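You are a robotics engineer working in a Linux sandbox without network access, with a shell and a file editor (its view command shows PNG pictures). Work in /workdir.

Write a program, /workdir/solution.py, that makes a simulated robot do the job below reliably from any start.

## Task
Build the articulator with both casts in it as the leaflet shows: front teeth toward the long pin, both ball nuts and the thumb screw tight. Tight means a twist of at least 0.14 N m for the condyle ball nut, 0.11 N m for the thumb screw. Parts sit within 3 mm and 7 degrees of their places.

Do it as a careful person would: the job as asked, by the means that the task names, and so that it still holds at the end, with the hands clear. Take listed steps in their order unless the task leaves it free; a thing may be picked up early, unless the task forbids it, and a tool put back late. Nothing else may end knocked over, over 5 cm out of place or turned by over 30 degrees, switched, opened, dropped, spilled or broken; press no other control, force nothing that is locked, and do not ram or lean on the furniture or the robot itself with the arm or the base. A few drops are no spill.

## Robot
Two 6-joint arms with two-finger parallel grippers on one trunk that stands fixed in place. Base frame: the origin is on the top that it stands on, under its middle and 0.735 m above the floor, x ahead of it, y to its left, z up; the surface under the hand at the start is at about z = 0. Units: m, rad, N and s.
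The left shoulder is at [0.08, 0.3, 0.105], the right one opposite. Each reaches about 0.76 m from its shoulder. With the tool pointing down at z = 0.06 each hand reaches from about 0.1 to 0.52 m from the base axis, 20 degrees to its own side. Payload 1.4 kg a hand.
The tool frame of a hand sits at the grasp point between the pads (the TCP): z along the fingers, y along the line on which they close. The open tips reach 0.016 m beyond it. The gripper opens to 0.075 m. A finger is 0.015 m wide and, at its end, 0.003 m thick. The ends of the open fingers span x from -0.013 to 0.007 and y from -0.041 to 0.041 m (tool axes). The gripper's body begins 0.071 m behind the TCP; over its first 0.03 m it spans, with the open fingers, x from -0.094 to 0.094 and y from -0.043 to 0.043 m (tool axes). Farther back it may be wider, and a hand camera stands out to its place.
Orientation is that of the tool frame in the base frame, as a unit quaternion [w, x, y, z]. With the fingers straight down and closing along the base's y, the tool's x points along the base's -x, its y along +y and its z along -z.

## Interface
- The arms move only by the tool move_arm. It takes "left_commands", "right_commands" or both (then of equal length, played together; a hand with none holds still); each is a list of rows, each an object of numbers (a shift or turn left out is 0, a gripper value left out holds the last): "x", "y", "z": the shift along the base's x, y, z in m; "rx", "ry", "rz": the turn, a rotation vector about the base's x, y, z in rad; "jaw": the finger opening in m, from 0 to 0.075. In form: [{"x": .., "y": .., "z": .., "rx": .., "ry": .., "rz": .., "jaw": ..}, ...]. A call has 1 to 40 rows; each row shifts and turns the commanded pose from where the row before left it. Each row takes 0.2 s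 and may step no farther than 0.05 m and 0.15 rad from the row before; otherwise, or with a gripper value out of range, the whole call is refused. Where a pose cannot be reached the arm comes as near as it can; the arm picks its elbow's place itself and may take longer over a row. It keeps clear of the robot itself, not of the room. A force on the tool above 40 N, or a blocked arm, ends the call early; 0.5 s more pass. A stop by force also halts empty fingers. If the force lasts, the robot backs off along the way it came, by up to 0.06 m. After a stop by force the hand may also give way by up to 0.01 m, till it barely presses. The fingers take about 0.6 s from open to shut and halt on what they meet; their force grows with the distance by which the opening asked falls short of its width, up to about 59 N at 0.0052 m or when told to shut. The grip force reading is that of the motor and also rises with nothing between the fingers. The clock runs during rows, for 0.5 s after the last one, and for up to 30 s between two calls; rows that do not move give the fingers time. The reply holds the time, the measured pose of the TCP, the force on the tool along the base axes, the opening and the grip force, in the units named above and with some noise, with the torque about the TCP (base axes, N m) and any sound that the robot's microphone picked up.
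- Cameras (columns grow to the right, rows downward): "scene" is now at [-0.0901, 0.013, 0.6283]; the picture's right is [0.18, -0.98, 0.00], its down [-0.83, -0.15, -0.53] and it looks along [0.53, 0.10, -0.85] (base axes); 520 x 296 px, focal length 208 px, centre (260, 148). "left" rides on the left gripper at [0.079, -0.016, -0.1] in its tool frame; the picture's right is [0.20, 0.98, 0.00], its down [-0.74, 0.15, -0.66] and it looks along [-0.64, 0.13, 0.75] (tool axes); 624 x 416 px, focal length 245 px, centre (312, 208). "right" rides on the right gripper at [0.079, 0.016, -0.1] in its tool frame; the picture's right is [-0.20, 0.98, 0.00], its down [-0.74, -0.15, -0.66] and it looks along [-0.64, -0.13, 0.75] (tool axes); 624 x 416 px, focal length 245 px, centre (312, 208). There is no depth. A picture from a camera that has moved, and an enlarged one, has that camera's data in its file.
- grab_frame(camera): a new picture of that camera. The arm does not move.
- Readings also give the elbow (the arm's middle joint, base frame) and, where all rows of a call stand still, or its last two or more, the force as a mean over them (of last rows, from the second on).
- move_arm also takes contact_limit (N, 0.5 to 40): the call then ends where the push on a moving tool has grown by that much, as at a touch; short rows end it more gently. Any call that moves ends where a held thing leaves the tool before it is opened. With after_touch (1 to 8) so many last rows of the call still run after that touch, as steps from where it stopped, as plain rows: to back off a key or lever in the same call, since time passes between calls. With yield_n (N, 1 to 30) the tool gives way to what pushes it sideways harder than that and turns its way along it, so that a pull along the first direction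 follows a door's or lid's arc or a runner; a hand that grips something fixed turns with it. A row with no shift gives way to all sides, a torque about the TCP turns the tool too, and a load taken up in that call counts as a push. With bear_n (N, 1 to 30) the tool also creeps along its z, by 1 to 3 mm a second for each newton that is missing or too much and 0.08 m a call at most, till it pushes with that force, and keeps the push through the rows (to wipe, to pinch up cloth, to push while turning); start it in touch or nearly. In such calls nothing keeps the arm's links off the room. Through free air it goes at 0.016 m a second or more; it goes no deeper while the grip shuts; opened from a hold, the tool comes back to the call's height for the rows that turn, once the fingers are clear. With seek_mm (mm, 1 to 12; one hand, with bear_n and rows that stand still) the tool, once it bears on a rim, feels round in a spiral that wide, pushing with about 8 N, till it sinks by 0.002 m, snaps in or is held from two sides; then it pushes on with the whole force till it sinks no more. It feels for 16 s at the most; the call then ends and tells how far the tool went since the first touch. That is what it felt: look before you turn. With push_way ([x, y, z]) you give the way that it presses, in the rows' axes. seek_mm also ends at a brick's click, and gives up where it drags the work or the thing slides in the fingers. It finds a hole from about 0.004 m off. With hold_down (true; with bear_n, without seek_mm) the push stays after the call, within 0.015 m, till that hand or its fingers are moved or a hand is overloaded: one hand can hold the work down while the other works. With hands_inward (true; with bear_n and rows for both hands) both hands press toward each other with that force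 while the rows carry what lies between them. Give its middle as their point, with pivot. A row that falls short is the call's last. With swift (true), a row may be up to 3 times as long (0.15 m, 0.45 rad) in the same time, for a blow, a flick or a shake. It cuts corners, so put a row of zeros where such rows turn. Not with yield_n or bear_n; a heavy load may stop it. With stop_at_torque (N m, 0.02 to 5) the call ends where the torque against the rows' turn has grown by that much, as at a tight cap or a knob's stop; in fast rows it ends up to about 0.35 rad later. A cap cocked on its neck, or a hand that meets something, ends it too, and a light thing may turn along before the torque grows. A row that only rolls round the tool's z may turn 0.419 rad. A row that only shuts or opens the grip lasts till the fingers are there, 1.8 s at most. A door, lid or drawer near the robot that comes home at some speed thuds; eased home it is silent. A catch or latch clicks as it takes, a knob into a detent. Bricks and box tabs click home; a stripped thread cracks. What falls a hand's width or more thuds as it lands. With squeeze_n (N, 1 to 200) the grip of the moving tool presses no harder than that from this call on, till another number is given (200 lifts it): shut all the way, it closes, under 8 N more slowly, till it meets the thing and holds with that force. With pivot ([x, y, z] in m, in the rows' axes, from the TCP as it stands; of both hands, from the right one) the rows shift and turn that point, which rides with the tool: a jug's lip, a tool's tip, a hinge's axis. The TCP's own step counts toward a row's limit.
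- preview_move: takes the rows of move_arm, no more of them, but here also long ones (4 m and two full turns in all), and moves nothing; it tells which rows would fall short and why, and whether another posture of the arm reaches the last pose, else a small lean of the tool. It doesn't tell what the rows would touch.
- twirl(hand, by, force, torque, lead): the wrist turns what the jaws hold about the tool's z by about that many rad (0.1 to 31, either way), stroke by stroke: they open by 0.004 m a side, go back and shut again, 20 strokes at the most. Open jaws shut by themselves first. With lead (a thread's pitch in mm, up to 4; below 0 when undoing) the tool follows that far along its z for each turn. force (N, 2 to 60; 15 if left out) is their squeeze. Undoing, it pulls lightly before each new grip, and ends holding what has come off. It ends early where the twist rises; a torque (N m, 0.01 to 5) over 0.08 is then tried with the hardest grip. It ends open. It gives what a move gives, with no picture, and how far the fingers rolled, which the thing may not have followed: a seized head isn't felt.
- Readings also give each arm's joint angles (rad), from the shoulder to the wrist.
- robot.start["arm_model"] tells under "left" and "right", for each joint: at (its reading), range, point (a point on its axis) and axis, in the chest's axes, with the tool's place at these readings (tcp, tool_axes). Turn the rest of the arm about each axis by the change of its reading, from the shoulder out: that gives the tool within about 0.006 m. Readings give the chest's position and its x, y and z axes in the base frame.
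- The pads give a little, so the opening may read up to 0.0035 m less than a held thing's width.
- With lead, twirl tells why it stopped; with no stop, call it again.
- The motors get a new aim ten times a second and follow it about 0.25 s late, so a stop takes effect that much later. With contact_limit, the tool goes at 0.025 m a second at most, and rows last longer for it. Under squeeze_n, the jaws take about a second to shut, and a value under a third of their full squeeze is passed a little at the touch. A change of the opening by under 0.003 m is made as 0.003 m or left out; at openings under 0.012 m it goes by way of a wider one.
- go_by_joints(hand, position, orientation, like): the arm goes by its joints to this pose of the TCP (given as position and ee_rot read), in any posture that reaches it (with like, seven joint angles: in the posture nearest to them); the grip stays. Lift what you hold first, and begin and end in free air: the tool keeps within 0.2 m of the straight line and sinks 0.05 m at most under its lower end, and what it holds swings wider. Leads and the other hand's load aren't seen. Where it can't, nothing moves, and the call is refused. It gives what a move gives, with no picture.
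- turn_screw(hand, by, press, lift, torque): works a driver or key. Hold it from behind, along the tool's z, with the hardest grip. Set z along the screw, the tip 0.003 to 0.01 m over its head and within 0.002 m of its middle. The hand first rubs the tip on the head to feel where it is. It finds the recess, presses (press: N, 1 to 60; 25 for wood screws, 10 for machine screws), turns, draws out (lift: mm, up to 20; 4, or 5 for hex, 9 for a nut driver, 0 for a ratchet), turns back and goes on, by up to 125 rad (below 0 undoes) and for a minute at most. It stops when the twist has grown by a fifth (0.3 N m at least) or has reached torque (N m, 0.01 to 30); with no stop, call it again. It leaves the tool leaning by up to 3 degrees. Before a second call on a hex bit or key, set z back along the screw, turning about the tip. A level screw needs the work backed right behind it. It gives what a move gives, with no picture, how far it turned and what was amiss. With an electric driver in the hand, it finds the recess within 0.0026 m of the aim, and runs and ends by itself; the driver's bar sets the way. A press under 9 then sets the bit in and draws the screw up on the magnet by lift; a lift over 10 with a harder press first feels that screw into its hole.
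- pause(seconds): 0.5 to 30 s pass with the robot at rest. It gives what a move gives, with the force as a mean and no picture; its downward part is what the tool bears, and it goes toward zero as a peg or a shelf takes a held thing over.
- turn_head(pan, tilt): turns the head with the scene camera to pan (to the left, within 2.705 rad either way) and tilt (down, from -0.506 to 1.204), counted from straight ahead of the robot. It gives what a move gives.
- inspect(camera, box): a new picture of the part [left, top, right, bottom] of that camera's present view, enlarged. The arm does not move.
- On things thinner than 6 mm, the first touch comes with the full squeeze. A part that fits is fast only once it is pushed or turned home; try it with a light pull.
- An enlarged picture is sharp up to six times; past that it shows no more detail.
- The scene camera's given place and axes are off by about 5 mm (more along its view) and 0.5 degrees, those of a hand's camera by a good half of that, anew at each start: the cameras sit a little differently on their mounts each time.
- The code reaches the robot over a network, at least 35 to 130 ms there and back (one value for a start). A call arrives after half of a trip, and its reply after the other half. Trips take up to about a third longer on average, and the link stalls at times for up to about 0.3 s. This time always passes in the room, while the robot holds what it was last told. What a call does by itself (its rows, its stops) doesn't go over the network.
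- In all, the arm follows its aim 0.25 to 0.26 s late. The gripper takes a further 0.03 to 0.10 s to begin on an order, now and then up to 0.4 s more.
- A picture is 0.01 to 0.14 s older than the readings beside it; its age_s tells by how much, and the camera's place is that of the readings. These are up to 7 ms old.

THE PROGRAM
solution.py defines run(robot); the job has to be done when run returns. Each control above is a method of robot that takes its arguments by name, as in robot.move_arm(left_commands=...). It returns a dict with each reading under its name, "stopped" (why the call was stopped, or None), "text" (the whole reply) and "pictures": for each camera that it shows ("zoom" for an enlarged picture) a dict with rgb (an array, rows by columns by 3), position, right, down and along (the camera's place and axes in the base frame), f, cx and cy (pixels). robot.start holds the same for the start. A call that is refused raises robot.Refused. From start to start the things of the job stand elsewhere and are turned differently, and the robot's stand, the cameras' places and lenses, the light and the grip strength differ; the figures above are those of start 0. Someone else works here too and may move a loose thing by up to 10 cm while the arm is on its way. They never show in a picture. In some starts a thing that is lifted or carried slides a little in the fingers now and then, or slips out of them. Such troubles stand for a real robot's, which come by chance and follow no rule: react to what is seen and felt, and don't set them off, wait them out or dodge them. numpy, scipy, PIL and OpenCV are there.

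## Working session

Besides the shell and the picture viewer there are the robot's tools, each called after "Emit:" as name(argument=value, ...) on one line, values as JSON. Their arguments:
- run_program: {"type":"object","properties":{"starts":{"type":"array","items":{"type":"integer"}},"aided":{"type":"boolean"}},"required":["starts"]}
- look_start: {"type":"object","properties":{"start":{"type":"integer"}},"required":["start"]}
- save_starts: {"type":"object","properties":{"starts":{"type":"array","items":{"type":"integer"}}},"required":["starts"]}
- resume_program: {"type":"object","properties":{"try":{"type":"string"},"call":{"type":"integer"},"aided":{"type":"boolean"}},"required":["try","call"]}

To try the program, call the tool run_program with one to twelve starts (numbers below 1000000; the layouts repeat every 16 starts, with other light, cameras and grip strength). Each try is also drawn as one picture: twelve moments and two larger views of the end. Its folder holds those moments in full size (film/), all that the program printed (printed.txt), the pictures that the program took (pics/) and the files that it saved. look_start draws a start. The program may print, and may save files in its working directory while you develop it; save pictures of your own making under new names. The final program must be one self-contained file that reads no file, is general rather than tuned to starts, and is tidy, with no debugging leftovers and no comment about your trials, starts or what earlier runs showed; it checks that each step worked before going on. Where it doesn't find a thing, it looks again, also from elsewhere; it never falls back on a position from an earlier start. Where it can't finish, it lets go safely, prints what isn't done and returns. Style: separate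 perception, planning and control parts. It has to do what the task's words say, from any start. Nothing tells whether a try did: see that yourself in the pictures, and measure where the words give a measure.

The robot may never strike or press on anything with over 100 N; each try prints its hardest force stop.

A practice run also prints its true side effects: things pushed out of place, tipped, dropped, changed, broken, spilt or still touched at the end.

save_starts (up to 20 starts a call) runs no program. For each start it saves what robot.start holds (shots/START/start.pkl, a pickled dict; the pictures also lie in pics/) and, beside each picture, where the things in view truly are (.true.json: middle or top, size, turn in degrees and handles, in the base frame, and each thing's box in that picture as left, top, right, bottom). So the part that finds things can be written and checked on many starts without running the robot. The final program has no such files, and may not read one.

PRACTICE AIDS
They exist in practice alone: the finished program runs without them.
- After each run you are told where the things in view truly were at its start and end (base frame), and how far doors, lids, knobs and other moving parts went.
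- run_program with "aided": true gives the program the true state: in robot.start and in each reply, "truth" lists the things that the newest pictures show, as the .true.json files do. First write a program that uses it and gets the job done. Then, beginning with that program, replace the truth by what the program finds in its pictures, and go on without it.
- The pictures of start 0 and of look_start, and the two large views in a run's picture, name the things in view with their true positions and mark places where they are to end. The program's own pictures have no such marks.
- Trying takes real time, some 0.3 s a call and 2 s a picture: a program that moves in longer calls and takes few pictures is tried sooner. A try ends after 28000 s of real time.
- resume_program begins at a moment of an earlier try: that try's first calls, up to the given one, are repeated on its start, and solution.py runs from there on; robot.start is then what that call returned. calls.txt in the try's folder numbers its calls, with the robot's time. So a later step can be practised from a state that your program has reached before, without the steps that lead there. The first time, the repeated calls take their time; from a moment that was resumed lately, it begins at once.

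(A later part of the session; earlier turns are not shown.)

```bash
cd /workdir/dev/src; cat j_job.py i_arm.py
```

```text
# =============================================================================================
# The job
# =============================================================================================

class Job:
    PARK = {"left": (1.15, 0.1, 1.55, 1.2, 0, 0), "right": (-0.5, 0.1, 1.55, 1.2, 0, 0)}
    TRIES = 10

    def __init__(self, robot):
        self.robot = robot
        hands = [Hand(side, robot.start) for side in ("left", "right")]
        self.scene = Scene(robot, hands)
        self.planner = Planner(self.scene)
        self.arms = {hand: Arm(robot, hand, self.planner) for hand in hands}
        self.chance, self.sought, self.done = np.random.default_rng(0), set(), 0

    def park(self, hand):
        goal = hand.chain.forward(self.PARK[hand.side])
        if not near(difference(hand.read, goal), 20, 20, 8):
            self.arms[hand].travel(goal)

    def look_at(self, hand, point):
        self.park(self.scene.other(hand))
        self.arms[hand].travel(self.planner.lookout(hand, point), None if hand.load else WIDEST)
        return self.scene.look(hand)

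    def stations(self):
        return apply(self.scene.board.T, [[-0.02, y, 0] for y in (-0.12, -0.28, 0.05, 0.2, 0.33)])

    def nearest_hand(self, point):
        return min(self.scene.hands, key=lambda h: norm(h.chain.foot - point) + bool(h.load))

    def survey(self):
        """Finds the board by the scene camera, and the kit by that and by the hands' cameras."""
        scene = self.scene
        for hand, arm in self.arms.items():
            scene.calibrate(hand, self.robot.start["pictures"][hand.side])
            way = [hand.read, self.planner.raised(hand, hand.read, 0.19, 20 * MM),
                   hand.chain.forward(self.PARK[hand.side])]
            arm.follow(self.planner.by_joints(hand.chain, way)[::-2][::-1])
        for pan, tilt in ((0.2, 1.0), (0.45, 0.85), (-0.05, 1.15)):
            self.robot.turn_head(pan=pan, tilt=tilt)
            view = scene.overview(grid(np.eye(4), *scene.WORK_AREA, 0.2))
            if scene.find_board(view):
                break
        else:
            raise Unfinished("the articulator's base was not found")
        scene.find_kit(view)
        left, right = scene.hands
        for hand, point in zip((right, right, left, left, left), self.stations()):
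            fit = self.look_at(hand, point)
            if fit.trusted:
                scene.find_kit(fit.views[0])

    def find(self, part):
        """Looks for a missing thing: round where it was last seen, and then all over the board."""
        scene, points = self.scene, list(self.stations())
        if part.cov is not None:
            last = part.middle * [1, 1, 0]
            ring = [last + 0.07 * rot_z(a)[0] for a in np.arange(3) * math.tau / 3]
            points = [last] + ring + sorted(points, key=lambda p: norm(p - last))
        for point in points + list(self.stations() - [0.08, 0, 0]):
            if part.pose_known:
                break
            aside = self.chance.uniform(-0.015, 0.015, 3)
            fit = self.look_at(self.nearest_hand(point), point + aside)
            if not part.handled or not scene.find_at_seat(fit.views[0], part):
                scene.find_stray(fit.views[0], part, point)
            if fit.trusted:
                scene.find_kit(fit.views[0])

    def take_stock(self, part):
        """Finds the base and the part at all costs; other missing things get one search each."""
        scene = self.scene
        for thing in [scene.base, scene.holder, part] + scene.parts:
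            needed = thing in (scene.base, part)
            if not thing.pose_known and (needed or thing not in self.sought):
                self.find(thing)
                self.sought.add(thing)
            if needed and not thing.pose_known:
                raise Unfinished(f"the {thing.name} was not found")

    def pick(self, part, failed):
        """Takes a part up; if it cannot go to its seat from there, sets it down better for that."""
        for twin in self.scene.things():
            if twin.kind is part.kind and twin.parent is None and not stands(part.T) and stands(twin.T):
                part.stand_in(twin)
        grasp, berth = self.planner.next_move(part, failed)
        if not grasp and part.kind is PILLAR and not stands(part.T):
            part.reverse()
            grasp, berth = self.planner.next_move(part, failed)
        if not grasp:
            raise Unfinished(f"no hand can bring the {part.name} to its place")
        arm = self.arms[grasp.hand]
        self.park(self.scene.other(grasp.hand))
        try:
            Picking(self.scene, arm, part, grasp).run()
        finally:
            if part.pose_known:
                failed.append(grasp)
        if berth:
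            SettingDown(self.scene, arm, berth).run()

    def place(self, part):
        Fitting(self.scene, self.arms[part.parent]).run()

    def tighten(self, part):
        hand, *stroke = self.planner.sweep(part)
        self.park(self.scene.other(hand))
        Screwing(self.scene, self.arms[hand], part, *stroke).run()

    def put_back(self, arm):
        """Sets a hand's load down at the first berth that works; failing that, where it is."""
        for berth in self.planner.berths(arm.hand.load):
            with contextlib.suppress(Mishap):
                arm.withdraw()
                SettingDown(self.scene, arm, berth).run()
            if not arm.hand.load:
                return
        arm.unload()
        arm.withdraw(2 * Planner.LIFT)

    def recover(self):
        """Frees both hands after a mishap: what they hold goes back, and they rise clear."""
        for hand, arm in self.arms.items():
            with contextlib.suppress(Mishap):
                if not hand.load and arm.reply[hand.side + "_grip_force"] > 3:
                    arm.grip(min(WIDEST, hand.width + RELEASE))
                arm.withdraw()
                if hand.load and self.scene.base.pose_known:
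                    self.put_back(arm)

    def loose_bearer(self, part):
        """The part under this one, if that has left its place and bears nothing else."""
        scene = self.scene
        bearer = scene.named(part.kind.on)
        if bearer is scene.parts[scene.parts.index(part) - 1] and not scene.is_seated(bearer):
            return bearer
        return None

    def mount(self, part):
        """Fits one part, and tightens it if it has a thread; tries again after a mishap."""
        scene, failed = self.scene, []
        for _ in range(self.TRIES):
            try:
                self.take_stock(part)
                if bearer := self.loose_bearer(part):
                    if part.parent is scene.base:
                        self.pick(part, failed)
                    if part.parent in self.arms:
                        self.put_back(self.arms[part.parent])
                    self.mount(bearer)
                if not scene.is_seated(part) and part.parent not in self.arms:
                    self.pick(part, failed)
                if part.parent in self.arms:
                    self.place(part)
                if scene.is_seated(part) and not self.loose_bearer(part):
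                    if part.kind.thread and not part.tight:
                        self.tighten(part)
                    return
            except Mishap as mishap:
                print(f"Trying again: {mishap}.")
                self.recover()
        raise Unfinished(f"the {part.name} could not be fitted")

    def build(self):
        for part in self.scene.parts[self.done:]:
            self.mount(part)
            self.done += 1

    def stand_back(self):
        """Lets go of anything still held, and takes both hands away from the work."""
        for hand, arm in self.arms.items():
            with contextlib.suppress(Mishap):
                if hand.load:
                    self.put_back(arm)
                arm.withdraw()
                self.park(hand)

    def report(self):
        scene = self.scene
        for part in scene.parts:
            if not scene.is_seated(part):
                print(f"Not done: the {part.name} is not in its place.")
            elif part.kind.thread and not part.tight:
                print(f"Not done: the {part.name} is not tight.")


def run(robot):
    job = Job(robot)
    try:
        job.survey()
        job.build()
    except (Unfinished, Mishap, robot.Refused) as reason:
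        print(f"Stopped: {reason}.")
    job.stand_back()
    job.report()


# =============================================================================================
# Control
# =============================================================================================

def near(change, across, along, angle):
    """Whether a difference of poses is within so many mm level and upright, and degrees."""
    return (norm(change[:2]) <= across * MM and abs(change[2]) <= along * MM
            and norm(change[3:]) <= angle * DEG)


class Arm:
    """Moves one hand.

    The soft joints leave the tool off its command by `sag`, which is learnt on the way, and by
    what their friction holds back.  `aim` is the pose that would be read without that friction.
    """

    AXES = ("x", "y", "z", "rx", "ry", "rz")
    STRIDE, TURN = 35 * MM, 0.145
    SHAKE = np.array([2, 2, 2, 4, 4, 4]) * 1e-3
    FADING = (6, -5, 4, -3, 2, -1, 0, 0, 0)

    def __init__(self, robot, hand, planner):
        self.robot, self.hand, self.planner = robot, hand, planner
        self.command, self.sag = hand.read, np.zeros(6)
        self.reply = None

    @property
    def aim(self):
        return moved(self.command, self.sag)

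    def take(self, reply):
        self.reply = reply
        for hand in self.planner.scene.hands:
            hand.update(reply)

    def send(self, rows, **options):
        """Plays rows; it is a mishap if they end early, or if the load is lost."""
        hand, load = self.hand, self.hand.load
        for first in range(0, len(rows), 40):
            options[hand.side + "_commands"] = rows[first:first + 40]
            self.take(self.robot.move_arm(**options))
            ended = self.reply["stopped"] or "out of reach" in self.reply["text"]
            if ended:
                self.command = moved(hand.read, -self.sag)
            if load and hand.width < hand.load_width - 4 * MM:
                self.planner.scene.lose(load)
                raise Mishap(f"the {load.name} slipped out of the fingers")
            if ended:
                raise Mishap(f"the {hand.side} arm stopped short")

    def follow(self, reads, jaw=None, **options):
        """Goes through poses that are given as they will be read."""
        rows = []
        for T in reads:
            goal = moved(T, -self.sag)
            change = difference(self.command, goal)
            count = math.ceil(max(norm(change[:3]) / self.STRIDE, norm(change[3:]) / self.TURN, 1))
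            rows += [dict(zip(self.AXES, (change / count).tolist())) for _ in range(count)]
            self.command = goal
        if jaw is not None:
            rows[0]["jaw"] = float(jaw)
        self.send(rows, **options)

    def learn_sag(self, scatter):
        """Takes a miss in free air as sag, as far as it exceeds the scatter of such moves."""
        miss = difference(self.aim, self.hand.read)
        self.sag = self.sag + miss * (1 - 0.6 / (1 + (norm(miss[:3]) / (2 * scatter)) ** 2))

    def line(self, read, stride=8 * MM):
        change = difference(self.aim, read)
        count = math.ceil(max(norm(change[:3]) / stride, norm(change[3:]) / 0.06, 1))
        return [between(self.aim, read, k / count) for k in range(1, count + 1)]

    def shaking(self, read):
        """A fading tremble of all the joints, which frees them from their friction."""
        chain = self.hand.chain
        q = chain.joints(read)
        J = chain.jacobian(q)[:3]
        swing = min((self.SHAKE * s for s in itertools.product((1, -1), repeat=6)),
                    key=lambda s: norm(J @ s))
        return [chain.forward(q + size * swing) for size in self.FADING]

    def grip(self, opening, **options):
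        self.send([{"jaw": float(opening)}, {}], **options)

    def move(self, T, stride=8 * MM):
        """Goes straight to a true pose."""
        read = self.hand.reading_for(T)
        self.follow(self.line(read, stride) + [read])

    def settle(self, T, across, along, angle, tries=3):
        """Goes straight to a true pose in free air, and comes to rest within these bounds of it."""
        for _ in range(tries):
            read = self.hand.reading_for(T)
            self.follow(self.line(read) + self.shaking(read))
            self.learn_sag(0.8 * MM)
            if near(difference(self.hand.T, T), across, along, angle):
                break

    def travel(self, read, jaw=None):
        """Goes round what is in the way, to a pose given as it will be read."""
        hand = self.hand
        way = self.planner.route(hand, hand.read, read, max(hand.width, jaw or 0.0))
        self.follow(way[:2] + way[3:-3:2] + way[2:][-3:] + [read], jaw)
        self.learn_sag(3 * MM)

    def withdraw(self, least=0.0):
        """Goes straight up till the fingertips and the load are clear of what is round them."""
        hand = self.hand
        points = [apply(f.T, f.shape.cloud[f.shape.cloud[:, 2] > 0]) for f in hand.fingers]
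        points = np.concatenate(points + ([hand.load.cloud()] if hand.load else []))
        rise = max(least, self.planner.headroom(points, hand.load))
        read = self.planner.raised(hand, hand.read, hand.read[2, 3] + rise, margin=0.04)
        self.follow(self.line(read) + [read])

    def unload(self):
        """Lowers the load, as it lies in the fingers, onto whatever is under it, and lets go."""
        hand, scene = self.hand, self.planner.scene
        pieces = hand.fingers + [hand.wrist, hand.load]
        fall = min(lowest(b.shape, b.T) for b in pieces) - scene.floor(hand.load.middle)
        things = self.planner.standing(hand.load)
        way = [shifted(hand.T, -down * UP) for down in np.linspace(0, fall, 2 + int(abs(fall) / (2 * MM)))]
        goal = next((T for T in way if self.planner.room(hand, T, hand.width, things, hand.load) < MM),
                    way[-1])
        scene.lose(hand.load)
        with contextlib.suppress(Mishap):
            self.move(goal, 4 * MM)
        self.grip(min(WIDEST, hand.width + RELEASE))
```

```bash
cd /workdir/dev/src; cat i_fit.py i_screw.py
```

```text
class Picking:
    """Takes a part up with a planned grasp, looking on the way."""

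    def __init__(self, scene, arm, part, grasp):
        self.scene, self.arm, self.hand, self.part, self.grasp = scene, arm, arm.hand, part, grasp
        self.planned = part.T

    def goal(self, height=0.0):
        T = self.part.T
        return shifted((upright(T) if lean_of(T) < 3 * DEG else T) @ self.grasp.hold, height * UP)

    def look(self):
        part = self.part
        if not self.scene.confirms(self.scene.look(self.hand, part), part):
            self.scene.lose(part)
        if not part.pose_known or norm(part.position - self.planned[:3, 3]) > 10 * MM:
            raise Mishap(f"the {part.name} is not where it was")

    def run(self):
        arm, hand, part, grip = self.arm, self.hand, self.part, self.grasp.grip
        height = highest(part.shape, part.T) + 22 * MM - lowest(FINGERS[1], self.goal())
        above = arm.planner.raised(hand, hand.reading_for(self.goal()), self.goal(height)[2, 3])
        arm.travel(above, self.grasp.opening)
        self.look()
        arm.move(self.goal(height - 15 * MM))
        for lift in (4, 0, 0):
            arm.settle(self.goal(lift * MM), 1.0, 0.8 + lift, 0.7)
            self.look()
            if near(difference(hand.T, self.goal()), 1.2, 1.0, 1.0):
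                break
        arm.grip(0.0, squeeze_n=part.kind.squeeze)
        if not -5 * MM < hand.width - grip.width < 2 * MM:
            arm.grip(self.grasp.opening)
            raise Mishap(f"the fingers missed the {part.name}")
        self.scene.take_up(hand, part, grip)
        arm.withdraw(Planner.LIFT)
        self.scene.look(hand, part)


class Fitting:
    """Brings the part that an arm holds down onto its seat."""

    HOVER = 3 * MM

    def __init__(self, scene, arm):
        self.scene, self.arm, self.hand, self.part = scene, arm, arm.hand, arm.hand.load
        self.touch, self.rest, self.landing = self.part.kind.travel, self.part.kind.thread, None

    def seat(self):
        return self.scene.seat(self.part)

    def goal(self, height):
        """The hand's true pose with the part so high above its seat."""
        return shifted(self.seat() @ self.landing, height * UP) @ inverse(self.part.local)

    def height(self):
        return self.part.position[2] - self.seat()[2, 3]

    def joint(self):
        cloud = self.part.shape.cloud
        low = apply(self.part.T, cloud[cloud[:, 2] < 40 * MM])
        return np.r_[low, low - 20 * MM * UP]

    def look(self, slide=0.5):
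        scene = self.scene
        self.part.loosen(slide, 1.6 * slide)
        scene.base.loosen(0.5, 0.3)
        scene.named(self.part.kind.on).loosen(0.2, 0.3)
        fit = scene.look(self.hand, self.part, self.joint, overhead=True)
        if not fit.trusted or not scene.base.pose_known:
            scene.lose(scene.base)
            raise Mishap("the articulator is not where it was")

    def arrive(self):
        self.landing = self.arm.planner.landing(self.hand, Berth(self.seat(), self.touch))
        self.arm.travel(self.hand.reading_for(self.goal(self.touch + Planner.ARRIVAL)))
        self.look(1.5)

    def align(self, height):
        for k in range(4):
            self.arm.settle(self.goal(height), 0.6, 1.6, 0.6)
            self.look()
            if near(difference(self.hand.T, self.goal(height)), 0.7 + 0.1 * k, 2.2, 0.9):
                break

    def sink(self, height, stride=3 * MM, stir=0.0):
        """Goes down to a height, stirs round in a circle there if asked, and trembles."""
        read = self.hand.reading_for(self.goal(height))
        ring = [shifted(read, stir * rot_z(a)[0]) for a in np.arange(12) * math.pi / 4 if stir]
        self.arm.follow(self.arm.line(read, stride) + ring + self.arm.shaking(read))
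        self.look()

    def get_past(self, ledge):
        """Lines the part up above a height at which it may catch, and sinks it below that."""
        for attempt in range(5):
            self.align(ledge + self.HOVER)
            for stir in (0.0, 2 * MM)[:attempt + 1]:
                self.sink(ledge - 5 * MM, stir=stir)
                if self.height() < ledge - 2 * MM:
                    return
            self.arm.move(shifted(self.hand.T, 6 * MM * UP))
        raise Mishap(f"the {self.part.name} doesn't go on")

    def lower(self):
        self.get_past(self.touch)
        while (before := self.height()) > self.rest + 16 * MM:
            aim = max(self.rest + 6 * MM, before - 22 * MM)
            self.sink(aim, 5 * MM)
            if self.height() > aim + 7 * MM:
                self.get_past(self.height())
        for deeper, stir in ((2 * MM, 0.0), (5 * MM, 1.5 * MM)):
            if self.height() > self.rest + 0.7 * MM + stir:
                self.sink(self.rest - deeper, stir=stir)
        if self.height() > self.rest + 3.5 * MM:
            self.get_past(self.height())
            self.sink(self.rest - 2 * MM)

    def hand_over(self):
        self.scene.add_to_base(self.part)

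    def release(self):
        scene, arm, hand, part = self.scene, self.arm, self.hand, self.part
        arm.follow([between(arm.aim, hand.read, 0.7)])
        hand.load = None
        self.hand_over()
        arm.grip(min(WIDEST, hand.width + 1.5 * MM + RELEASE))
        arm.withdraw()
        if not scene.confirms(scene.look(hand, part, overhead=True), part):
            scene.lose(part)

    def run(self):
        self.arrive()
        self.lower()
        self.release()
        if not self.scene.is_seated(self.part):
            raise Mishap(f"the {self.part.name} doesn't sit right")


class SettingDown(Fitting):
    """Leaves the part that an arm holds at a berth, away from the articulator."""

    def __init__(self, scene, arm, berth):
        super().__init__(scene, arm)
        self.berth, self.touch, self.rest = berth, berth.travel, 0.0

    def seat(self):
        return self.berth.T

    def height(self):
        return lowest(self.part.shape, self.part.T) - lowest(self.part.shape, self.seat() @ self.landing)

    def hand_over(self):
        self.part.parent, self.part.local = None, self.seat() @ upright(self.landing)
        if not self.part.kind.turns:
            self.part.local = self.seat()
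        self.part.cov = recast(resting(3, 4, 0.4, 0.4), self.part.T[:3, :3])

    def run(self):
        self.arrive()
        self.lower()
        self.release()


class Screwing:
    """Runs a threaded part down in strokes about its own axis, and tightens it."""

    PITCH = 1.0 * MM
    LIGHT, HARDEST = 14.0, 200.0
    NEARLY_DOWN = 1.3 * MM
    FRICTION = 0.09

    def __init__(self, scene, arm, part, tilt, first, last):
        self.scene, self.arm, self.hand, self.part = scene, arm, arm.hand, part
        self.grip, self.tilt = part.kind.grips[0], tilt
        self.headings = np.linspace(first, last, 1 + math.ceil((first - last) / 0.135))
        self.opening = self.grip.width + 11 * MM
        self.sags, self.level = None, scene.height(part)

    def goal(self, heading):
        centre = np.r_[self.part.position[:2], self.scene.seat(self.part)[2, 3] + self.level]
        return pose(None, centre) @ holding(self.grip, heading, self.tilt)

    def look(self):
        self.part.doubt(resting(0.2, 0.1, 1.0, 0.3))
        self.scene.base.loosen(0.7, 0.4)
        fit = self.scene.look(self.hand, self.part, overhead=True)
        if not fit.trusted or not self.scene.base.pose_known:
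            self.scene.lose(self.scene.base)
            raise Mishap("the articulator is not where it was")
        self.level = self.scene.height(self.part)

    def arrive(self):
        goal = self.goal(self.headings[-1])
        above = self.arm.planner.raised(self.hand, self.hand.reading_for(goal), goal[2, 3] + 35 * MM)
        self.arm.travel(above, self.opening)
        self.look()
        self.arm.move(self.goal(self.headings[-1]))

    def rehearse(self):
        """With open fingers, learns how the hand lies and sags along the stroke."""
        arm, hand = self.arm, self.hand
        stops, sags = [len(self.headings) - 1, len(self.headings) // 2, 0], []
        for start, stop in zip(stops[:1] + stops, stops):
            way = self.headings[stop:start + 1][::-1]
            arm.follow([hand.reading_for(self.goal(h)) for h in way])
            self.look()
            arm.settle(self.goal(way[-1]), 0.8, 1.2, 0.7)
            sags.append(arm.sag)
        self.sags = np.polyfit(self.headings[stops], np.array(sags), 2)

    def turn(self, headings, pitch, rest=0):
        """Goes through these headings, sinking by the pitch for each whole turn."""
        reads = []
        for heading in headings:
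            goal = shifted(self.goal(heading), pitch * (heading - self.headings[0]) / math.tau * UP)
            reads.append(moved(self.hand.reading_for(goal),
                               self.arm.sag - np.polyval(self.sags, heading)))
        self.arm.follow(reads + reads[-1:] * rest)

    def stroke(self):
        self.arm.grip(0.0, squeeze_n=self.LIGHT)
        self.turn(self.headings[1:], self.PITCH)
        self.back()

    def back(self):
        self.arm.send([{"jaw": self.opening}])
        self.level = max(0.0, self.level - self.PITCH * np.ptp(self.headings) / math.tau)
        self.turn(self.headings[-2::-1], 0.0)

    def run_down(self):
        advance, idle = self.PITCH * np.ptp(self.headings) / math.tau, 0
        while (before := self.level) > self.NEARLY_DOWN:
            strokes = min(4, math.ceil((before - self.NEARLY_DOWN) / advance))
            for _ in range(strokes):
                self.stroke()
            self.look()
            idle = idle + strokes if self.level > before - 0.4 * strokes * advance else 0
            if idle >= 8:
                return

    def tighten(self):
        """Turns step by step with the hardest grip, till the twist is well over what is asked."""
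        enough = 1.5 * self.part.kind.torque + self.FRICTION
        for _ in range(8):
            self.arm.grip(0.0, squeeze_n=self.HARDEST)
            heading, twist = self.headings[0], 0.0
            while heading > self.headings[-1] and twist < enough:
                stride = (5 if twist < self.FRICTION + 0.05 else 2) * DEG
                way = np.maximum(heading - stride * np.arange(1, 3), self.headings[-1])
                self.turn(way, self.PITCH, rest=2)
                heading, twist = way[-1], self.arm.reply[self.hand.side + "_ft_torque"][2]
            if twist >= enough:
                self.turn([heading + 2 * DEG], self.PITCH)
                return True
            self.back()
            self.look()
        return False

    def run(self):
        self.arrive()
        self.rehearse()
        self.run_down()
        tight = self.tighten()
        self.arm.grip(self.opening)
        self.arm.withdraw()
        self.look()
        if not tight or self.level > 2 * MM:
            raise Mishap(f"the {self.part.name} is not down and tight")
        self.part.tight = True
```

```bash
cd /workdir/dev/src; cat g_scene.py
```

```text
class Part(Body):
    """One part of the kit.

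    `pose_known` tells whether the latest clear view showed it there; `home` is where it was laid
    out for the work.
    """

    def __init__(self, kind, side=1):
        super().__init__(kind.name, kind.shape)
        self.kind = kind
        self.place = kind.place * [1, side, 1]
        self.pose_known = self.handled = self.tight = False
        self.home = None

    @property
    def middle(self):
        return apply(self.T, self.shape.middle)

    def cloud(self):
        return apply(self.T, self.shape.cloud)

    def reverse(self):
        """Takes the other end of a part whose ends are alike as its top."""
        self.local = self.local @ turned(np.eye(4), [0, math.pi, 0], self.shape.middle)

    def stand_in(self, twin):
        """Changes roles with a like part."""
        for name in ("local", "cov", "home", "handled"):
            vars(self)[name], vars(twin)[name] = vars(twin)[name], vars(self)[name]

    def doubt(self, cov):
        """Allows for a change of the pose, given along the base's axes."""
        self.cov = self.cov + recast(cov, self.T[:3, :3])

    def loosen(self, shift, turn):
        """Allows for a slide by so many mm and degrees: between the pads, or on what bears it."""
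        if isinstance(self.parent, Hand):
            slide = spread(shift * np.array([1, 0.2, 1]), turn * np.array([0.2, 1, 0.2]))
            self.cov = self.cov + carried(slide, self.local)
        elif self.kind is BASE:
            self.doubt(resting(shift, turn, 0.01, 0.01))
        else:
            self.doubt(resting(shift, turn, 0.4 * shift, 0.4 * turn))


class Scene:
    """Where the parts and the hands are, as the cameras tell."""

    FOUND, CONFIRMED, MISSED = 0.78, 0.62, 0.42
    WORK_AREA = ((0.1, 0.6), (-0.42, 0.68))
    BOARD_AREA = ((-0.125, 0.155), (-0.385, 0.385))
    WIDER_AREA = ((-0.215, 0.155), (-0.475, 0.475))
    BASE_TOPS = ((-50, 0, 14), (0, 0, 14), (45, 0, 14), (80, -30, 14), (80, 30, 14))
    HOLDER_TOPS = ((0, -20, 29.8), (0, 20, 29.8))

    def __init__(self, robot, hands):
        self.robot, self.hands = robot, hands
        self.board = Body("board", BOARD)
        self.leaflet = Body("leaflet", LEAFLET, parent=self.board)
        self.holder = Part(HOLDER)
        self.base = Part(BASE)
        self.parts = [Part(kind, side) for kind, side in (
            (PILLAR, -1), (PILLAR, 1), (BAR, 1), (NUT, -1), (NUT, 1), (TABLE, 1), (LOWER_PLATE, 1),
            (LOWER_CAST, 1), (WAX, 1), (UPPER_CAST, 1), (UPPER_PLATE, 1), (UPPER_ARM, 1), (PIN, 1),
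            (SCREW, 1))]
        self.head = Camera(np.eye(4), spread(5, 0.5), Body("head"))
        self.whole = None

    def named(self, name):
        return next(p for p in [self.base] + self.parts if p.name == name)

    def things(self):
        return [p for p in [self.base, self.holder] + self.parts
                if p.pose_known and (self.base.pose_known or p.parent is not self.base)]

    def other(self, hand):
        return next(h for h in self.hands if h is not hand)

    def robot_parts(self):
        return [b for hand in self.hands for b in hand.fingers + [hand.wrist] + hand.links]

    def floor(self, point, border=0.0):
        """The height of the top under a point: the board's, or beyond a border the bench's."""
        flat = apply(inverse(self.board.T), point)[:2]
        return BOARD_TOP * bool(((BOARD.low[:2] - border < flat) & (flat < BOARD.high[:2] + border)).all())

    def seat(self, part):
        """Where a part is to sit: upright on the one under it, as that has been seen.

        The upper arm has to come over the balls as well, which stand on the base.
        """
        T, base = upright(self.named(part.kind.on).T) @ pose(None, part.place), upright(self.base.T)
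        if part.kind is UPPER_ARM:
            return pose(base[:3, :3], np.r_[(T + base)[:2, 3] / 2, T[2, 3]])
        return T

    def height(self, part):
        return part.position[2] - self.seat(part)[2, 3]

    def is_seated(self, part):
        """Whether the part was last seen in its place; one that isn't tight yet, on its thread."""
        if not part.pose_known or part.parent is not self.base:
            return False
        miss = difference(self.seat(part), part.T)
        top = 2.2 * MM + (0.0 if part.tight else part.kind.thread - 0.5 * MM * bool(part.kind.thread))
        return (norm(miss[:2]) < 2.7 * MM and -2.5 * MM < miss[2] < top
                and norm(miss[3:6 if part.kind.turns else 5]) < 5.5 * DEG)

    def close_up(self, name, view, points, most=5.0):
        """An enlarged view of that part of a camera's picture which holds the points."""
        pixels = np.clip(view.project(points)[0], 0, view.size)
        zoom = np.clip((view.size / (np.ptp(pixels, axis=0) + 16)).min(), 1.5, most)
        half = view.size / zoom / 2
        middle = np.clip((pixels.min(0) + pixels.max(0)) / 2, half, view.size - half)
        box = np.r_[middle - half, middle + half].round().astype(int).tolist()
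        return View(self.robot.inspect(camera=name, box=box)["pictures"]["zoom"], view.camera)

    # ---- finding things

    def overview(self, points, zoom=4):
        """A view by the scene camera of the region round the points, stitched from enlargements."""
        whole = self.robot.grab_frame(camera="scene")["pictures"]["scene"]
        self.head.parent.local = camera_pose(whole)
        self.whole = View(whole, self.head)
        size = self.whole.size
        pixels = np.clip(self.whole.project(points)[0], 0, size)
        tile = size // zoom
        count = np.maximum(1, np.ceil(np.ptp(pixels, axis=0) / tile).astype(int))
        middle = (pixels.min(0) + pixels.max(0)) / 2
        corner = np.clip(middle - count * tile / 2, 0, size - count * tile).astype(int)
        boxes = [np.r_[corner + tile * [i, j], corner + tile * [i + 1, j + 1]].tolist()
                 for i in range(count[0]) for j in range(count[1])]
        tiles = [self.robot.inspect(camera="scene", box=box)["pictures"]["zoom"] for box in boxes]
        return View(stitched(whole, tiles), self.head)

    def search(self, view, part, places, attitudes, cov):
        """Looks for a part in these attitudes round these places."""
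        others = [p for p in self.things() if p is not part] + self.robot_parts()
        riders = [p for p in self.parts if p.parent is part]
        found = Search(view, part, part.kind.colour, others, riders).run(places, attitudes, cov)
        return self.accept(view, part, found, others + riders, self.FOUND * part.kind.clarity)

    def try_poses(self, view, part, poses, cov, enough):
        """Looks for a part at just these poses."""
        others = self.things() + self.robot_parts()
        before, found = (part.local, part.cov), []
        for part.local in poses:
            part.cov = cov
            fit = Fit([view], [part], others + [part], [part]).run()
            share, count = fit.agreement(part)
            found.append((share * (count >= 20), part.local, fit.cov_of(part)))
        part.local, part.cov = before
        return self.accept(view, part, sorted(found, key=lambda f: -f[0]), others, enough)

    def accept(self, view, part, found, others, enough):
        """Takes the first match that is good enough; a hand's camera checks it from close up."""
        before, checked = (part.local, part.cov), []
        for share, part.local, part.cov in found[:3]:
            if view.camera is not self.head and share > self.MISSED:
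                if any(norm(part.position - p) < 3 * MM for p in checked):
                    continue
                checked.append(part.position)
                close = self.close_up(view.camera.parent.side, view, part.cloud(), 3.5)
                part.doubt(resting(1, 2))
                tries = []
                for part.local in [turned(part.T, a * DEG * UP, part.middle) for a in (0, 6, -6)]:
                    fit = Fit([close], [part], others + [part], [part]).run()
                    tries.append((fit.agreement(part)[0] - 0.03 * bool(tries), part.local))
                share, part.local = max(tries, key=lambda t: t[0])
            if share >= enough:
                part.doubt(resting(1, 0.5, 0.4, 0.4))
                part.pose_known = True
                return True
        part.local, part.cov = before
        return False

    def find_board(self, view):
        """Finds the base, the board that it stands on, and how the scene camera truly sits."""
        base, board = self.base, self.board
        places = grid(np.eye(4), *self.WORK_AREA, Search.SPACING)
        for first, last in ((-21, 22), (25, 339)):
            attitudes = [pose(rot_z(a * DEG), BOARD_TOP * UP) for a in range(first, last, 7)]
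            if self.search(view, base, places, attitudes, resting(4, 4, 5, 0.5)):
                break
        else:
            return False
        base.local = pose(rot_z(yaw_of(base.T)), np.r_[base.position[:2], BOARD_TOP])
        base.cov = resting(5, 2, 0.05, 0.01)
        Fit([view], [base], [base], [base, self.head]).run()
        board.local, board.cov = base.local.copy(), resting(8, 2, 0.05, 0.01)
        fit = Fit([view], [base, board], [base] + self.robot_parts(), [base, board, self.head]).run()
        self.head.cov = spread(0.7, 0.08)
        base.cov, board.cov = resting(0.5, 0.2, 0.05, 0.01), resting(0.3, 0.05, 0.05, 0.01)
        return fit.support(board)[0] > 0.5

    def find_kit(self, view):
        """Looks all over the board for the missing parts, as they are laid out for the work."""
        places = grid(self.board.T, *self.BOARD_AREA, Search.SPACING)
        standing = [p for p in self.parts if 0 in p.kind.tips]
        square = self.board.T[:3, :3]
        for part in sorted([self.holder] + standing, key=lambda p: p.kind.colour is None):
            if not part.pose_known:
                self.search(view, part, places, [pose(square, part.kind.raised * UP)], resting(3, 4))
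        for part in self.parts:
            if self.holder.pose_known and part not in standing and not part.pose_known:
                self.try_poses(view, part, self.sockets(part), resting(1.5, 0.1, 0.4, 1.5),
                               self.CONFIRMED)
            if part.pose_known and part.home is None:
                part.home = upright(part.T)

    def sockets(self, part):
        """The poses that a part has in the holder's two holes."""
        return [upright(self.holder.T) @ pose(None, [0, y * MM, part.kind.raised]) for y in (25, -25)]

    def find_at_seat(self, view, part):
        """Looks for a part on its seat, and on the way down to it."""
        heights = np.arange(part.kind.thread, part.kind.travel + 3 * MM, 7 * MM)
        poses = [shifted(self.seat(part), h * UP) for h in heights]
        if self.try_poses(view, part, poses, resting(3, 4, 3, 4), self.FOUND * part.kind.clarity):
            self.add_to_base(part)
        return part.pose_known

    def find_stray(self, view, part, about):
        """Looks round a point for a part that was moved or has fallen, however it lies."""
        kind, edge = part.kind, Search.SPACING / 2
        places = [np.r_[p[:2], z] for p in grid(self.board.T, *self.WIDER_AREA, Search.SPACING)
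                  for z in {self.floor(p, edge), self.floor(p, -edge)}]
        for thing, tops in ((self.base, self.BASE_TOPS), (self.holder, self.HOLDER_TOPS)):
            if thing.pose_known and part.handled:
                places += list(apply(thing.T, np.multiply(tops, MM)))
        places = np.array([p for p in places if norm((p - about)[:2]) < 0.15])
        for tip in kind.tips if len(places) else ():
            cov = resting(4, 6, *((0.05, 0.01) if part is self.base else (0.5, 0.5) if tip else (3, 2)))
            turns = kind.turns if math.sin(tip) < 0.1 else 1
            headings = yaw_of(self.board.T) + np.arange(
                0, math.tau / turns if turns else 1e-3, min(12 * DEG, 9 * MM / part.shape.radius))
            level = (0 if tip else part.shape.low[2] + kind.raised / 2) * UP
            if self.search(view, part, places, [kind.lying(tip, a, level) for a in headings], cov):
                if tip and kind is PILLAR and (part.middle - about) @ part.T[:3, 2] < 0:
                    part.reverse()
                return True
        return False

    # ---- keeping track

    def calibrate(self, hand, picture):
        """Finds how a hand's camera sits on its mount, from a picture of its own fingers."""
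        fit = Fit([View(picture, hand.camera)], hand.fingers, hand.fingers, [hand.camera]).run()
        if min(fit.support(f)[0] for f in hand.fingers) < self.CONFIRMED:
            fit.undo()

    def anchoring(self, fit, hand):
        """How well the standing things agree with the pictures, if need be without one of them."""
        share, count = np.array([fit.support(t) for t in self.things() + [self.board]
                                 if t is not hand.load]).T
        count[-1] *= 0.3
        without = (share @ count - share * count) / (count.sum() - count + 60)
        return max(share @ count / (count.sum() + 25), without.max())

    def locate(self, hand, view):
        """Fits the hand and all in its view; where that fails, again from other first guesses."""
        things, best = self.things(), (-1.0, None, None)
        values, ways = np.linalg.eigh(hand.cov[3:, 3:])
        guesses = [np.zeros(3)] + [side * 1.3 * math.sqrt(v) * w for v, w in zip(values, ways.T)
                                   for side in (1, -1) if v > (0.7 * DEG) ** 2]
        for guess in guesses:
            fit = Fit([view], things + [self.board], things + self.robot_parts(),
                      [hand, self.board, self.head] + things)
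            hand.local = hand.local @ pose(rot(guess))
            score = self.anchoring(fit.run(), hand)
            best = max(best, (score, fit, [b.local for b in fit.free]), key=lambda b: b[0])
            fit.undo()
            if score > 0.68:
                break
        _, fit, poses = best
        for body, local in zip(fit.free, poses):
            body.local = local
        return fit

    def displacements(self, view, part, local):
        """Poses to which a part may have slid, tipped or been nudged from the given one."""
        held = isinstance(part.parent, Hand)
        axes = [[0, 1, 0]] if held else [UP] if part is self.base else np.eye(3)
        about = np.zeros(3) if held else apply(local, part.shape.middle)
        angles = (8, -8, 18, -18, 32, -32) if held else (10, -10)
        for turn in [np.zeros(3)] + [np.multiply(axis, a * DEG) for a in angles for axis in axes]:
            part.local, cov = turned(local, turn, about), part.cov
            part.loosen(6, 10)
            Fit([view], [part], self.things() + self.robot_parts(), [part]).run()
            part.cov = cov
            yield part.local

    def catch_up(self, fit, part):
        """Gives a part the pose that a fit's sharpest view bears out best; tells if it has jumped.

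        Where neither its pose before the fit nor that after it is borne out, others are tried.
        """
        before, middle = fit.before(part), pose(None, part.shape.middle)

        def judged(local, jumped):
            part.local = local
            trial = Fit(fit.views[-1:], [part], self.things() + self.robot_parts(), [part]).fine()
            change = difference(before @ middle, part.local @ middle)
            odds = 0.004 * (norm(change[:3]) / MM + norm(change[3:]) / DEG) + 0.04 * jumped
            evidence = trial.evidence(part)
            return (evidence - odds) * (evidence > self.CONFIRMED or not jumped), part.local, jumped

        rivals = [judged(local, False) for local in (part.local, before)]
        others = self.displacements(fit.views[0], part, before)
        while max(r[0] for r in rivals) < self.FOUND and (local := next(others, None)) is not None:
            rivals.append(judged(local, True))
        _, part.local, jumped = max(rivals, key=lambda r: r[0])
        if jumped:
            part.loosen(1.5, 2.5)
            fit.restart(part)
        return jumped

    def look(self, hand, part=None, detail=None, overhead=False):
        """Brings the hand and all that its camera shows up to date.

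        Of the part, or of the points that `detail` gives, an enlarged picture is taken too, and
        with `overhead` one more by the scene camera, which sees them from another side.
        """
        picture = self.robot.grab_frame(camera=hand.side)["pictures"][hand.side]
        hand.set_reading(camera_pose(picture) @ inverse(hand.stated_mount))
        view = View(picture, hand.camera)
        fit, base = self.locate(hand, view), self.base
        if fit.support(base)[1] >= 60 and fit.evidence(base) < 0.7 and self.catch_up(fit, base):
            fit.undo()
            fit = self.locate(hand, view)
        if part in self.things():
            points = (detail or part.cloud)()
            fit.views.append(self.close_up(hand.side, view, points, 4.0))
            self.catch_up(fit, part)
            if overhead:
                fit.views.append(self.close_up("scene", self.whole, points, 6.0))
            fit.fine()
        self.take_in(fit, hand)
        return fit

    def take_in(self, fit, hand):
        """Keeps what a fit has shown clearly and takes back the rest; notes what is gone."""
        fit.trusted = self.anchoring(fit, hand) > 0.5
        fit.verdicts = {thing: fit.support(thing) for thing in self.things()}
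        for body, (before, _) in zip(fit.free, fit.prior):
            share, count = fit.verdicts.get(body, (1.0, math.inf))
            if not ((fit.trusted or body is hand.load) and share > self.MISSED and count >= 12):
                body.local = before
                if fit.trusted and count >= 25 and body.parent is None:
                    body.pose_known = body is self.base and count < 150
            elif body is hand:
                body.cov = fit.cov_of(body)
            elif body in fit.verdicts:
                body.cov = fit.cov_of(body)
                body.loosen(*((0.15, 0.08) if body.parent is None else (0.04, 0.04)))
        if fit.trusted:
            hand.deviation.learn(hand.read, hand.T, recast(hand.cov, hand.T[:3, :3].T))

    def confirms(self, fit, part):
        return fit.trusted and fit.verdicts.get(part, (0, 0))[0] >= self.CONFIRMED * part.kind.clarity

    def take_up(self, hand, part, grip):
        """The closing fingers have centred the part between them and squared it to their pads."""
        if not part.handled and part.home is not None and norm((part.home - part.T)[:3, 3]) < 10 * MM:
            part.home = upright(part.T)
        part.handled = True
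        T = inverse(hand.T) @ part.T
        pinch = apply(T, [grip.x, 0, grip.z + grip.depth])
        ways = [T[:3, :3] @ rot_z(a)[:, 1] for a in grip.headings]
        square = np.cross(max(ways, key=lambda w: w[1]), [0, 1, 0])
        part.parent, hand.load, hand.load_width = hand, part, hand.width
        part.local = shifted(turned(T, square, pinch), [0, -pinch[1], 0])
        part.cov = carried(spread([0.7, 0.5, 0.7], [0.7, 1.0, 0.7]), part.local)

    def add_to_base(self, part):
        """A part on the articulator moves with its base."""
        part.attach(self.base)
        if part.kind.turns != 1:
            turn = yaw_of(part.local) - wrap(yaw_of(part.local), math.pi if part.kind.turns else 1e-9)
            part.local = part.local @ pose(rot_z(-turn))
        part.cov = spread(1.0, 1.0)

    def lose(self, part):
        for hand in self.hands:
            if hand.load is part:
                hand.load = None
        part.attach(None)
        part.pose_known = False
```

```bash
cd /workdir/dev/src; cat h_plan.py
```

```text
# =============================================================================================
# Planning
# =============================================================================================

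class Mishap(Exception):
    """A step went wrong in a way that another try may mend."""


class Unfinished(Exception):
    """The job cannot go on."""


def gap(a, A, b, B, enough):
    """The distance between two shapes at these poses; beyond `enough` it is not worked out."""
    least = enough
    for one, other, T in ((a, b, inverse(B) @ A), (b, a, inverse(A) @ B)):
        if norm(apply(T, one.middle) - other.middle) > one.radius + other.radius + enough:
            break
        points = apply(T, one.cloud)
        near = points[((points > other.low - enough) & (points < other.high + enough)).all(1)]
        if len(near):
            least = min(least, other.distance(near))
    return least


def holding(grip, heading, tilt):
    """The pose of the tool, in a part's frame, for a grip."""
    R = tool_axes(heading, tilt)
    height = grip.z - (FINGERTIP @ R[2]).min()
    reach = (grip.z + grip.depth - height) / R[2, 2]
    return pose(R, np.r_[[grip.x, 0] - reach * R[:2, 2], height])


def holds(part, T, floor):
    """Lists of (cost, grip, pose of the tool in the part's frame) for a part at T, one a tilt."""
    if stands(T):
        for grip, tilt in itertools.product(part.kind.grips, np.arange(0, 56, 5) * DEG):
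            rise = np.clip(floor + 1.5 * MM - apply(T, [grip.x, 0, grip.z])[2], 0, grip.depth)
            yield [(grip.cost(tilt), grip, shifted(holding(grip, heading, tilt), rise * UP))
                   for heading in grip.headings]
        return
    grip = part.kind.grips[0]
    pinch = apply(T, [0, 0, grip.z + grip.depth])
    tips = max(lowest(part.shape, T) + 1.5 * MM, pinch[2] - 8 * MM)
    across = Grip(grip.width / MM, tips / MM, depth=(pinch[2] - tips) / MM)
    headings = grip.headings if T[2, 2] < -0.8 else np.array([0, math.pi])
    for tilt in np.arange(-40, 46, 5) * DEG:
        tools = [holding(across, heading, tilt) for heading in math.atan2(-T[0, 1], T[1, 1]) + headings]
        yield [(abs(tilt), grip, inverse(T) @ shifted(tool, pinch * [1, 1, 0])) for tool in tools]


class Grasp:
    """How a hand takes a part: `hold` is the pose of the tool in the part's frame."""

    def __init__(self, hand, grip, hold, play, cost):
        self.hand, self.grip, self.hold, self.cost = hand, grip, hold, cost
        self.opening = min(WIDEST, grip.width + play)

    def likeness(self, other):
        angle = norm(difference(self.hold, other.hold)[3:])
        return (self.hand is other.hand) * max(0.0, 1 - angle / (35 * DEG))


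class Berth:
    """A pose in which a part is to be left, coming straight down from `travel` above it.

    It may be let go leaning by any of `leans`, if it settles from there by itself.
    """

    def __init__(self, T, travel, leans=(0.0,)):
        self.T, self.travel, self.leans = T, travel, leans


class Planner:
    """Chooses grasps and ways that the arms can reach and that keep clear of everything."""

    MARGIN = 0.07
    ENOUGH = 25 * MM
    ARRIVAL, LIFT = 14 * MM, 25 * MM

    def __init__(self, scene):
        self.scene = scene

    def standing(self, but):
        """(shape, pose, extra distance) of the things that stand about."""
        scene = self.scene
        pegs = [p.home for p in scene.parts if p.kind is PILLAR and p.home is not None]
        return ([(t.shape, t.T, 0.0) for t in scene.things() if t is not but]
                + [(PILLAR_PEG, T, 0.0) for T in pegs] + [(LEAFLET, scene.leaflet.T, 3 * MM)])

    def obstacles(self, hand):
        other = self.scene.other(hand)
        return self.standing(hand.load) + [(b.shape, b.T, 10 * MM)
                                           for b in other.fingers + [other.wrist] + other.links]

    def headroom(self, points, but=None):
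        """How far the points have to rise to be clear above what stands round them."""
        rise = 0.0
        for thing in self.scene.things():
            if thing is not but:
                cloud = thing.cloud()
                beside = cdist(cloud[:, :2], points[:, :2]) < 16 * MM
                rise = np.max((cloud[:, 2:] - points[:, 2])[beside] + 10 * MM, initial=rise)
        return rise

    def room(self, hand, T, width, obstacles, load=None):
        """The least distance from the obstacles with the tool at T; bulky pieces count as nearer."""
        pieces = [(shape, T @ pose(None, [0, side * width / 2, 0]), 0.0)
                  for side, shape in FINGERS.items()]
        pieces.append((hand.wrist.shape, T, 5 * MM))
        pieces += [(shape, frame, 8 * MM) for shape, frame in
                   zip(LINKS[1:], hand.chain.frames(hand.chain.joints(T))[1:])]
        least = min(self.ENOUGH, lowest(hand.wrist.shape, T) - BOARD_TOP - 5 * MM)
        if load is not None:
            pieces.append((load.shape, T @ load.local, 0.0))
        for a, A, extra in pieces:
            for b, B, more in obstacles:
                least = min(least, gap(a, A, b, B, least + extra + more) - extra - more)
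        return least

    # ---- grasps

    def strain(self, hand, error, poses, least=MARGIN):
        """A cost for coming near the ends of the joints' ranges."""
        margin = min(hand.chain.margin(moved(T, -error)) for T in poses)
        if margin < least:
            return math.inf
        q = hand.chain.joints(poses[0])
        return 12 * max(0.0, 0.22 - margin) + 0.25 * q[5] ** 2 + 0.4 * q[4] ** 2

    def crowding(self, hand, poses, width, obstacles, least=1.5 * MM):
        """A cost for coming near other things."""
        room = min(self.room(hand, T, width, obstacles) for T in poses)
        return math.inf if room < least else 3 * max(0.0, 1 - room / (10 * MM)) ** 2

    def landings(self, part, berth, hold):
        """(cost, pose of the part in the berth's frame, poses of the tool there and above)."""
        kind, floor = part.kind, self.scene.floor(berth.T[:3, 3])
        turns = np.arange(kind.turns) * math.pi if kind.turns else kind.grips[0].headings
        for turn, lean in itertools.product(turns, berth.leans):
            T = berth.T @ pose(rot_z(turn))
            closing = (T @ hold)[:3, 1]
            if abs(closing[2]) > 0.14 and not stands(T):
                continue
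            T = turned(T, lean * closing, apply(T, part.shape.middle))
            T = shifted(T, (lowest(part.shape, berth.T) - lowest(part.shape, T)) * UP)
            drop = max(0.0, floor - lowest(FINGERS[1], T @ hold))
            if drop < 4 * MM:
                T = shifted(T, drop * UP)
                above = shifted(T @ hold, (berth.travel + self.ARRIVAL) * UP)
                yield 4 * abs(lean) + drop / (2 * MM), inverse(berth.T) @ T, [T @ hold, above]

    def options(self, hand, part, start, berth):
        """(grasp, poses at the start, poses at the berth) of the grasps within reach."""
        errors = [hand.error_near(T[:3, 3]) for T in (start, berth.T)]
        lift = max(self.LIFT, self.headroom(apply(start, part.shape.cloud), part))
        for group in holds(part, start, self.scene.floor(start[:3, 3], 30 * MM)):
            picks = []
            for cost, grip, hold in group:
                poses = [start @ hold, shifted(start @ hold, lift * UP)]
                picks.append((cost + self.strain(hand, errors[0], poses), grip, hold, poses))
            for pick_cost, grip, hold, pick in sorted(picks, key=lambda p: p[0])[:9]:
                if pick_cost == math.inf:
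                    break
                for cost, _, place in self.landings(part, berth, hold):
                    cost += pick_cost + self.strain(hand, errors[1], place)
                    if cost < math.inf:
                        yield Grasp(hand, grip, hold, 14 * MM, cost), pick, place
                        yield Grasp(hand, grip, hold, 7 * MM, cost + 2), pick, place

    def grasp(self, part, start, berth, failed=()):
        """The best grasp that takes a part from a pose to a berth, unlike the failed ones, if any."""
        options = [o for hand in self.scene.hands for o in self.options(hand, part, start, berth)]
        for grasp, _, _ in options:
            grasp.cost += sum(grasp.likeness(f) for f in failed)
        things, known = self.standing(part), {}

        def crowding(grasp, poses, width):
            key = (grasp.hand.side, poses[0].round(5).tobytes(), width)
            if key not in known:
                known[key] = self.crowding(grasp.hand, poses, width, things)
            return known[key]

        best, least = None, math.inf
        for grasp, pick, place in sorted(options, key=lambda o: o[0].cost):
            if grasp.cost >= least:
                break
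            grasp.cost += crowding(grasp, pick, grasp.opening)
            if grasp.cost < least:
                grasp.cost += crowding(grasp, place, grasp.grip.width + RELEASE)
            if grasp.cost < least:
                best, least = grasp, grasp.cost
        return best

    def landing(self, hand, berth):
        """The best pose in a berth's frame for the hand's load, as that lies in the fingers now."""
        error, things = hand.error_near(berth.T[:3, 3]), self.standing(hand.load)
        best = (math.inf, None)
        for cost, T, poses in self.landings(hand.load, berth, inverse(hand.load.local)):
            cost += self.strain(hand, error, poses, 0.0)
            if cost < best[0]:
                cost += self.crowding(hand, poses, hand.width + RELEASE, things, -1.5 * MM)
            best = min(best, (cost, T), key=lambda b: b[0])
        if best[1] is None:
            raise Mishap(f"the {hand.load.name} lies badly in the fingers")
        return best[1]

    def spots(self, part, count=3):
        """Points of the board with room for a part, preferably near it and well within reach."""
        scene = self.scene
        points = grid(scene.board.T, (-0.09, 0.09), (-0.33, 0.33), 15 * MM)
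        taken = [t.cloud() for t in scene.things() if t is not part]
        taken += [apply(p.home, p.shape.cloud) for p in scene.parts
                  if p.home is not None and (p.kind.raised or p.kind is PILLAR)]
        room = cdist(points[:, :2], np.concatenate(taken)[:, :2]).min(1) - part.shape.radius
        reach = cdist(points[:, :2], [h.chain.foot[:2] for h in scene.hands]).min(1)
        cost = (np.linalg.norm(points - part.middle, axis=1) + 10 * np.maximum(0, 30 * MM - room)
                + 3 * np.abs(reach - 0.33))
        for _ in range(count):
            best = points[np.argmin(cost)]
            cost[np.linalg.norm(points - best, axis=1) < 70 * MM] = math.inf
            yield best

    def berths(self, part):
        """Where a part can wait: where it came from, else on free spots, upright or lying."""
        scene, kind, homes = self.scene, part.kind, []
        if part.home is not None and 0 not in kind.tips:
            homes = sorted(scene.sockets(part), key=lambda T: norm((T - part.home)[:3, 3]))[:1]
        elif part.home is not None:
            homes = [part.home]
        for T in homes:
            if all(gap(part.shape, T, t.shape, t.T, MM) > 0 for t in scene.things()
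                   if t not in (part, scene.holder)):
                walls = self.headroom(apply(T, part.shape.cloud), part) - 10 * MM
                yield Berth(T, max(walls, PILLAR_PEG.high[2] if kind is PILLAR else 4 * MM))
        squat = part.shape.high[2] < 35 * MM and not kind.turns
        leans = np.array([0, 12, -12, 24, -24] if squat else [0]) * DEG
        for tip, spot in itertools.product([t for t in kind.tips if t == 0 or abs(t - 1.55) < 0.1],
                                           self.spots(part)):
            count = 8 if tip else 5 if kind.turns else 1
            for heading in np.array([0, 45, -45, 90, -90, 135, -135, 180])[:count] * DEG:
                level = (0 if tip else part.shape.low[2]) * UP
                yield Berth(kind.lying(tip, yaw_of(scene.board.T) + heading, spot + level), 4 * MM, leans)

    def next_move(self, part, failed):
        """A grasp that takes a part to its seat; or else one to a berth on the way, and that berth."""
        onward = [Berth(self.scene.seat(part), part.kind.travel)]
        if stands(part.T) and (grasp := self.grasp(part, part.T, onward[0], failed)):
            return grasp, None
        berths = list(self.berths(part))
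        for moves_left in (1, 2, 3):
            nearer, moves = {}, []
            for berth in (b for b in berths if stands(b.T) or moves_left > 1):
                costs = [g.cost for b in onward[:3] if (g := self.grasp(part, berth.T, b))]
                if costs:
                    nearer[berth] = min(costs)
                    if grasp := self.grasp(part, part.T, berth, failed):
                        moves.append((grasp, berth))
            if moves:
                return min(moves, key=lambda m: m[0].cost + 1.5 * nearer[m[1]])
            onward, berths = sorted(nearer, key=nearer.get), [b for b in berths if b not in nearer]
        return None, None

    def sweep(self, part):
        """(hand, tilt, first heading, last heading) for the longest strokes on a threaded part."""
        grip, centre = part.kind.grips[0], pose(None, part.position)
        things, drop = self.standing(part), -self.scene.height(part) * UP
        nearest = min(self.scene.hands, key=lambda h: norm(h.position - part.position))
        best = (0.0, None)
        for hand, tilt in itertools.product(self.scene.hands, np.arange(0, 41, 5) * DEG):
            error, out = hand.error_near(part.position), part.position - hand.chain.foot
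            run = []
            for heading in math.atan2(out[1], out[0]) + np.arange(90, -91, -7.5) * DEG:
                T = centre @ holding(grip, heading, tilt)
                cost = self.strain(hand, error, [T, shifted(T, 3 * MM * UP)])
                free = cost < 2.2 and self.crowding(hand, [shifted(T, drop)], WIDEST / 2, things) < 2.2
                run = run[-17:] + [heading] if free else []
                worth = min(len(run) - 1, 16) * (1 - 0.7 * tilt) * (1.0 if hand is nearest else 0.7)
                if worth > best[0]:
                    best = (worth, (hand, tilt, run[0], run[-1]))
        if best[1] is None:
            raise Unfinished(f"no hand can turn the {part.name}")
        return best[1]

    # ---- ways

    def raised(self, hand, T, height, back=0.0, margin=1.5 * MARGIN):
        """A pose above T and nearer the shoulder, tilted as far as the arm needs to reach it."""
        out = unit((T[:3, 3] - hand.chain.foot) * [1, 1, 0])
        T = shifted(T, max(0.0, height - T[2, 3]) * UP - back * out)
        poses = [turned(T, np.cross(out, UP) * a, T[:3, 3]) for a in np.arange(0, 41, 2) * DEG]
        return max(poses, key=lambda P: min(hand.chain.margin(P), margin))

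    def lookout(self, hand, point):
        """A pose from which the hand's camera has a wide view round a point of the board."""
        out = (point - hand.chain.foot) * [1, 1, 0]
        place = hand.chain.foot * [1, 1, 0] + unit(out) * np.clip(norm(out) - 0.1, 0.16, 0.4)
        return self.raised(hand, pose(tool_axes(math.atan2(out[1], out[0]), 0), place), 0.18)

    @staticmethod
    def by_joints(chain, poses):
        """Closely spaced poses on the way that joins these with even motions of the joints."""
        out = []
        for A, B in zip(poses, poses[1:]):
            a, b, change = chain.joints(A), chain.joints(B), difference(A, B)
            count = math.ceil(max(norm(change[:3]) / (12 * MM), np.abs(b - a).max() / 0.06, 1))
            out += [chain.forward(a + (b - a) * k / count) for k in range(1, count + 1)]
        return out

    def route(self, hand, start, goal, width):
        """Poses, as they are read, from the start to the goal through free air."""
        obstacles = self.obstacles(hand)
        errors = [hand.deviation.predict(T)[0] for T in (start, goal)]

        def room(T, share):
            T = moved(T, errors[0] + share * (errors[1] - errors[0]))
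            ends = [(FINGERS[1], T)] + ([(hand.load.shape, T @ hand.load.local)] if hand.load else [])
            return min(self.room(hand, T, width, obstacles, hand.load),
                       0.5 * (min(lowest(*end) for end in ends) - BOARD_TOP))

        ends = [(start, room(start, 0)), (goal, room(goal, 1))]
        level, best = max(start[2, 3], goal[2, 3]), (math.inf, None)
        for rise, back in ((None, 0), (0, 0), (25, 0), (50, 20), (80, 50), (120, 90)):
            via = [] if rise is None else [self.raised(hand, T, level + rise * MM, back * MM)
                                           for T in (start, goal)]
            if any(hand.chain.margin(T) < 0.03 for T in via):
                continue
            way, lack = self.by_joints(hand.chain, [start] + via + [goal]), 0.0
            for k in range(0, len(way) - 1, 2):
                need = min([20 * MM] + [free + 0.25 * norm((way[k] - T)[:3, 3]) for T, free in ends])
                lack = max(lack, need - room(way[k], k / len(way)))
                if lack >= best[0]:
                    break
            best = min(best, (lack, way), key=lambda b: b[0])
            if lack < 3 * MM:
                break
        if best[0] > 14 * MM:
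            raise Mishap(f"the {hand.side} arm has no free way")
        return best[1]
```

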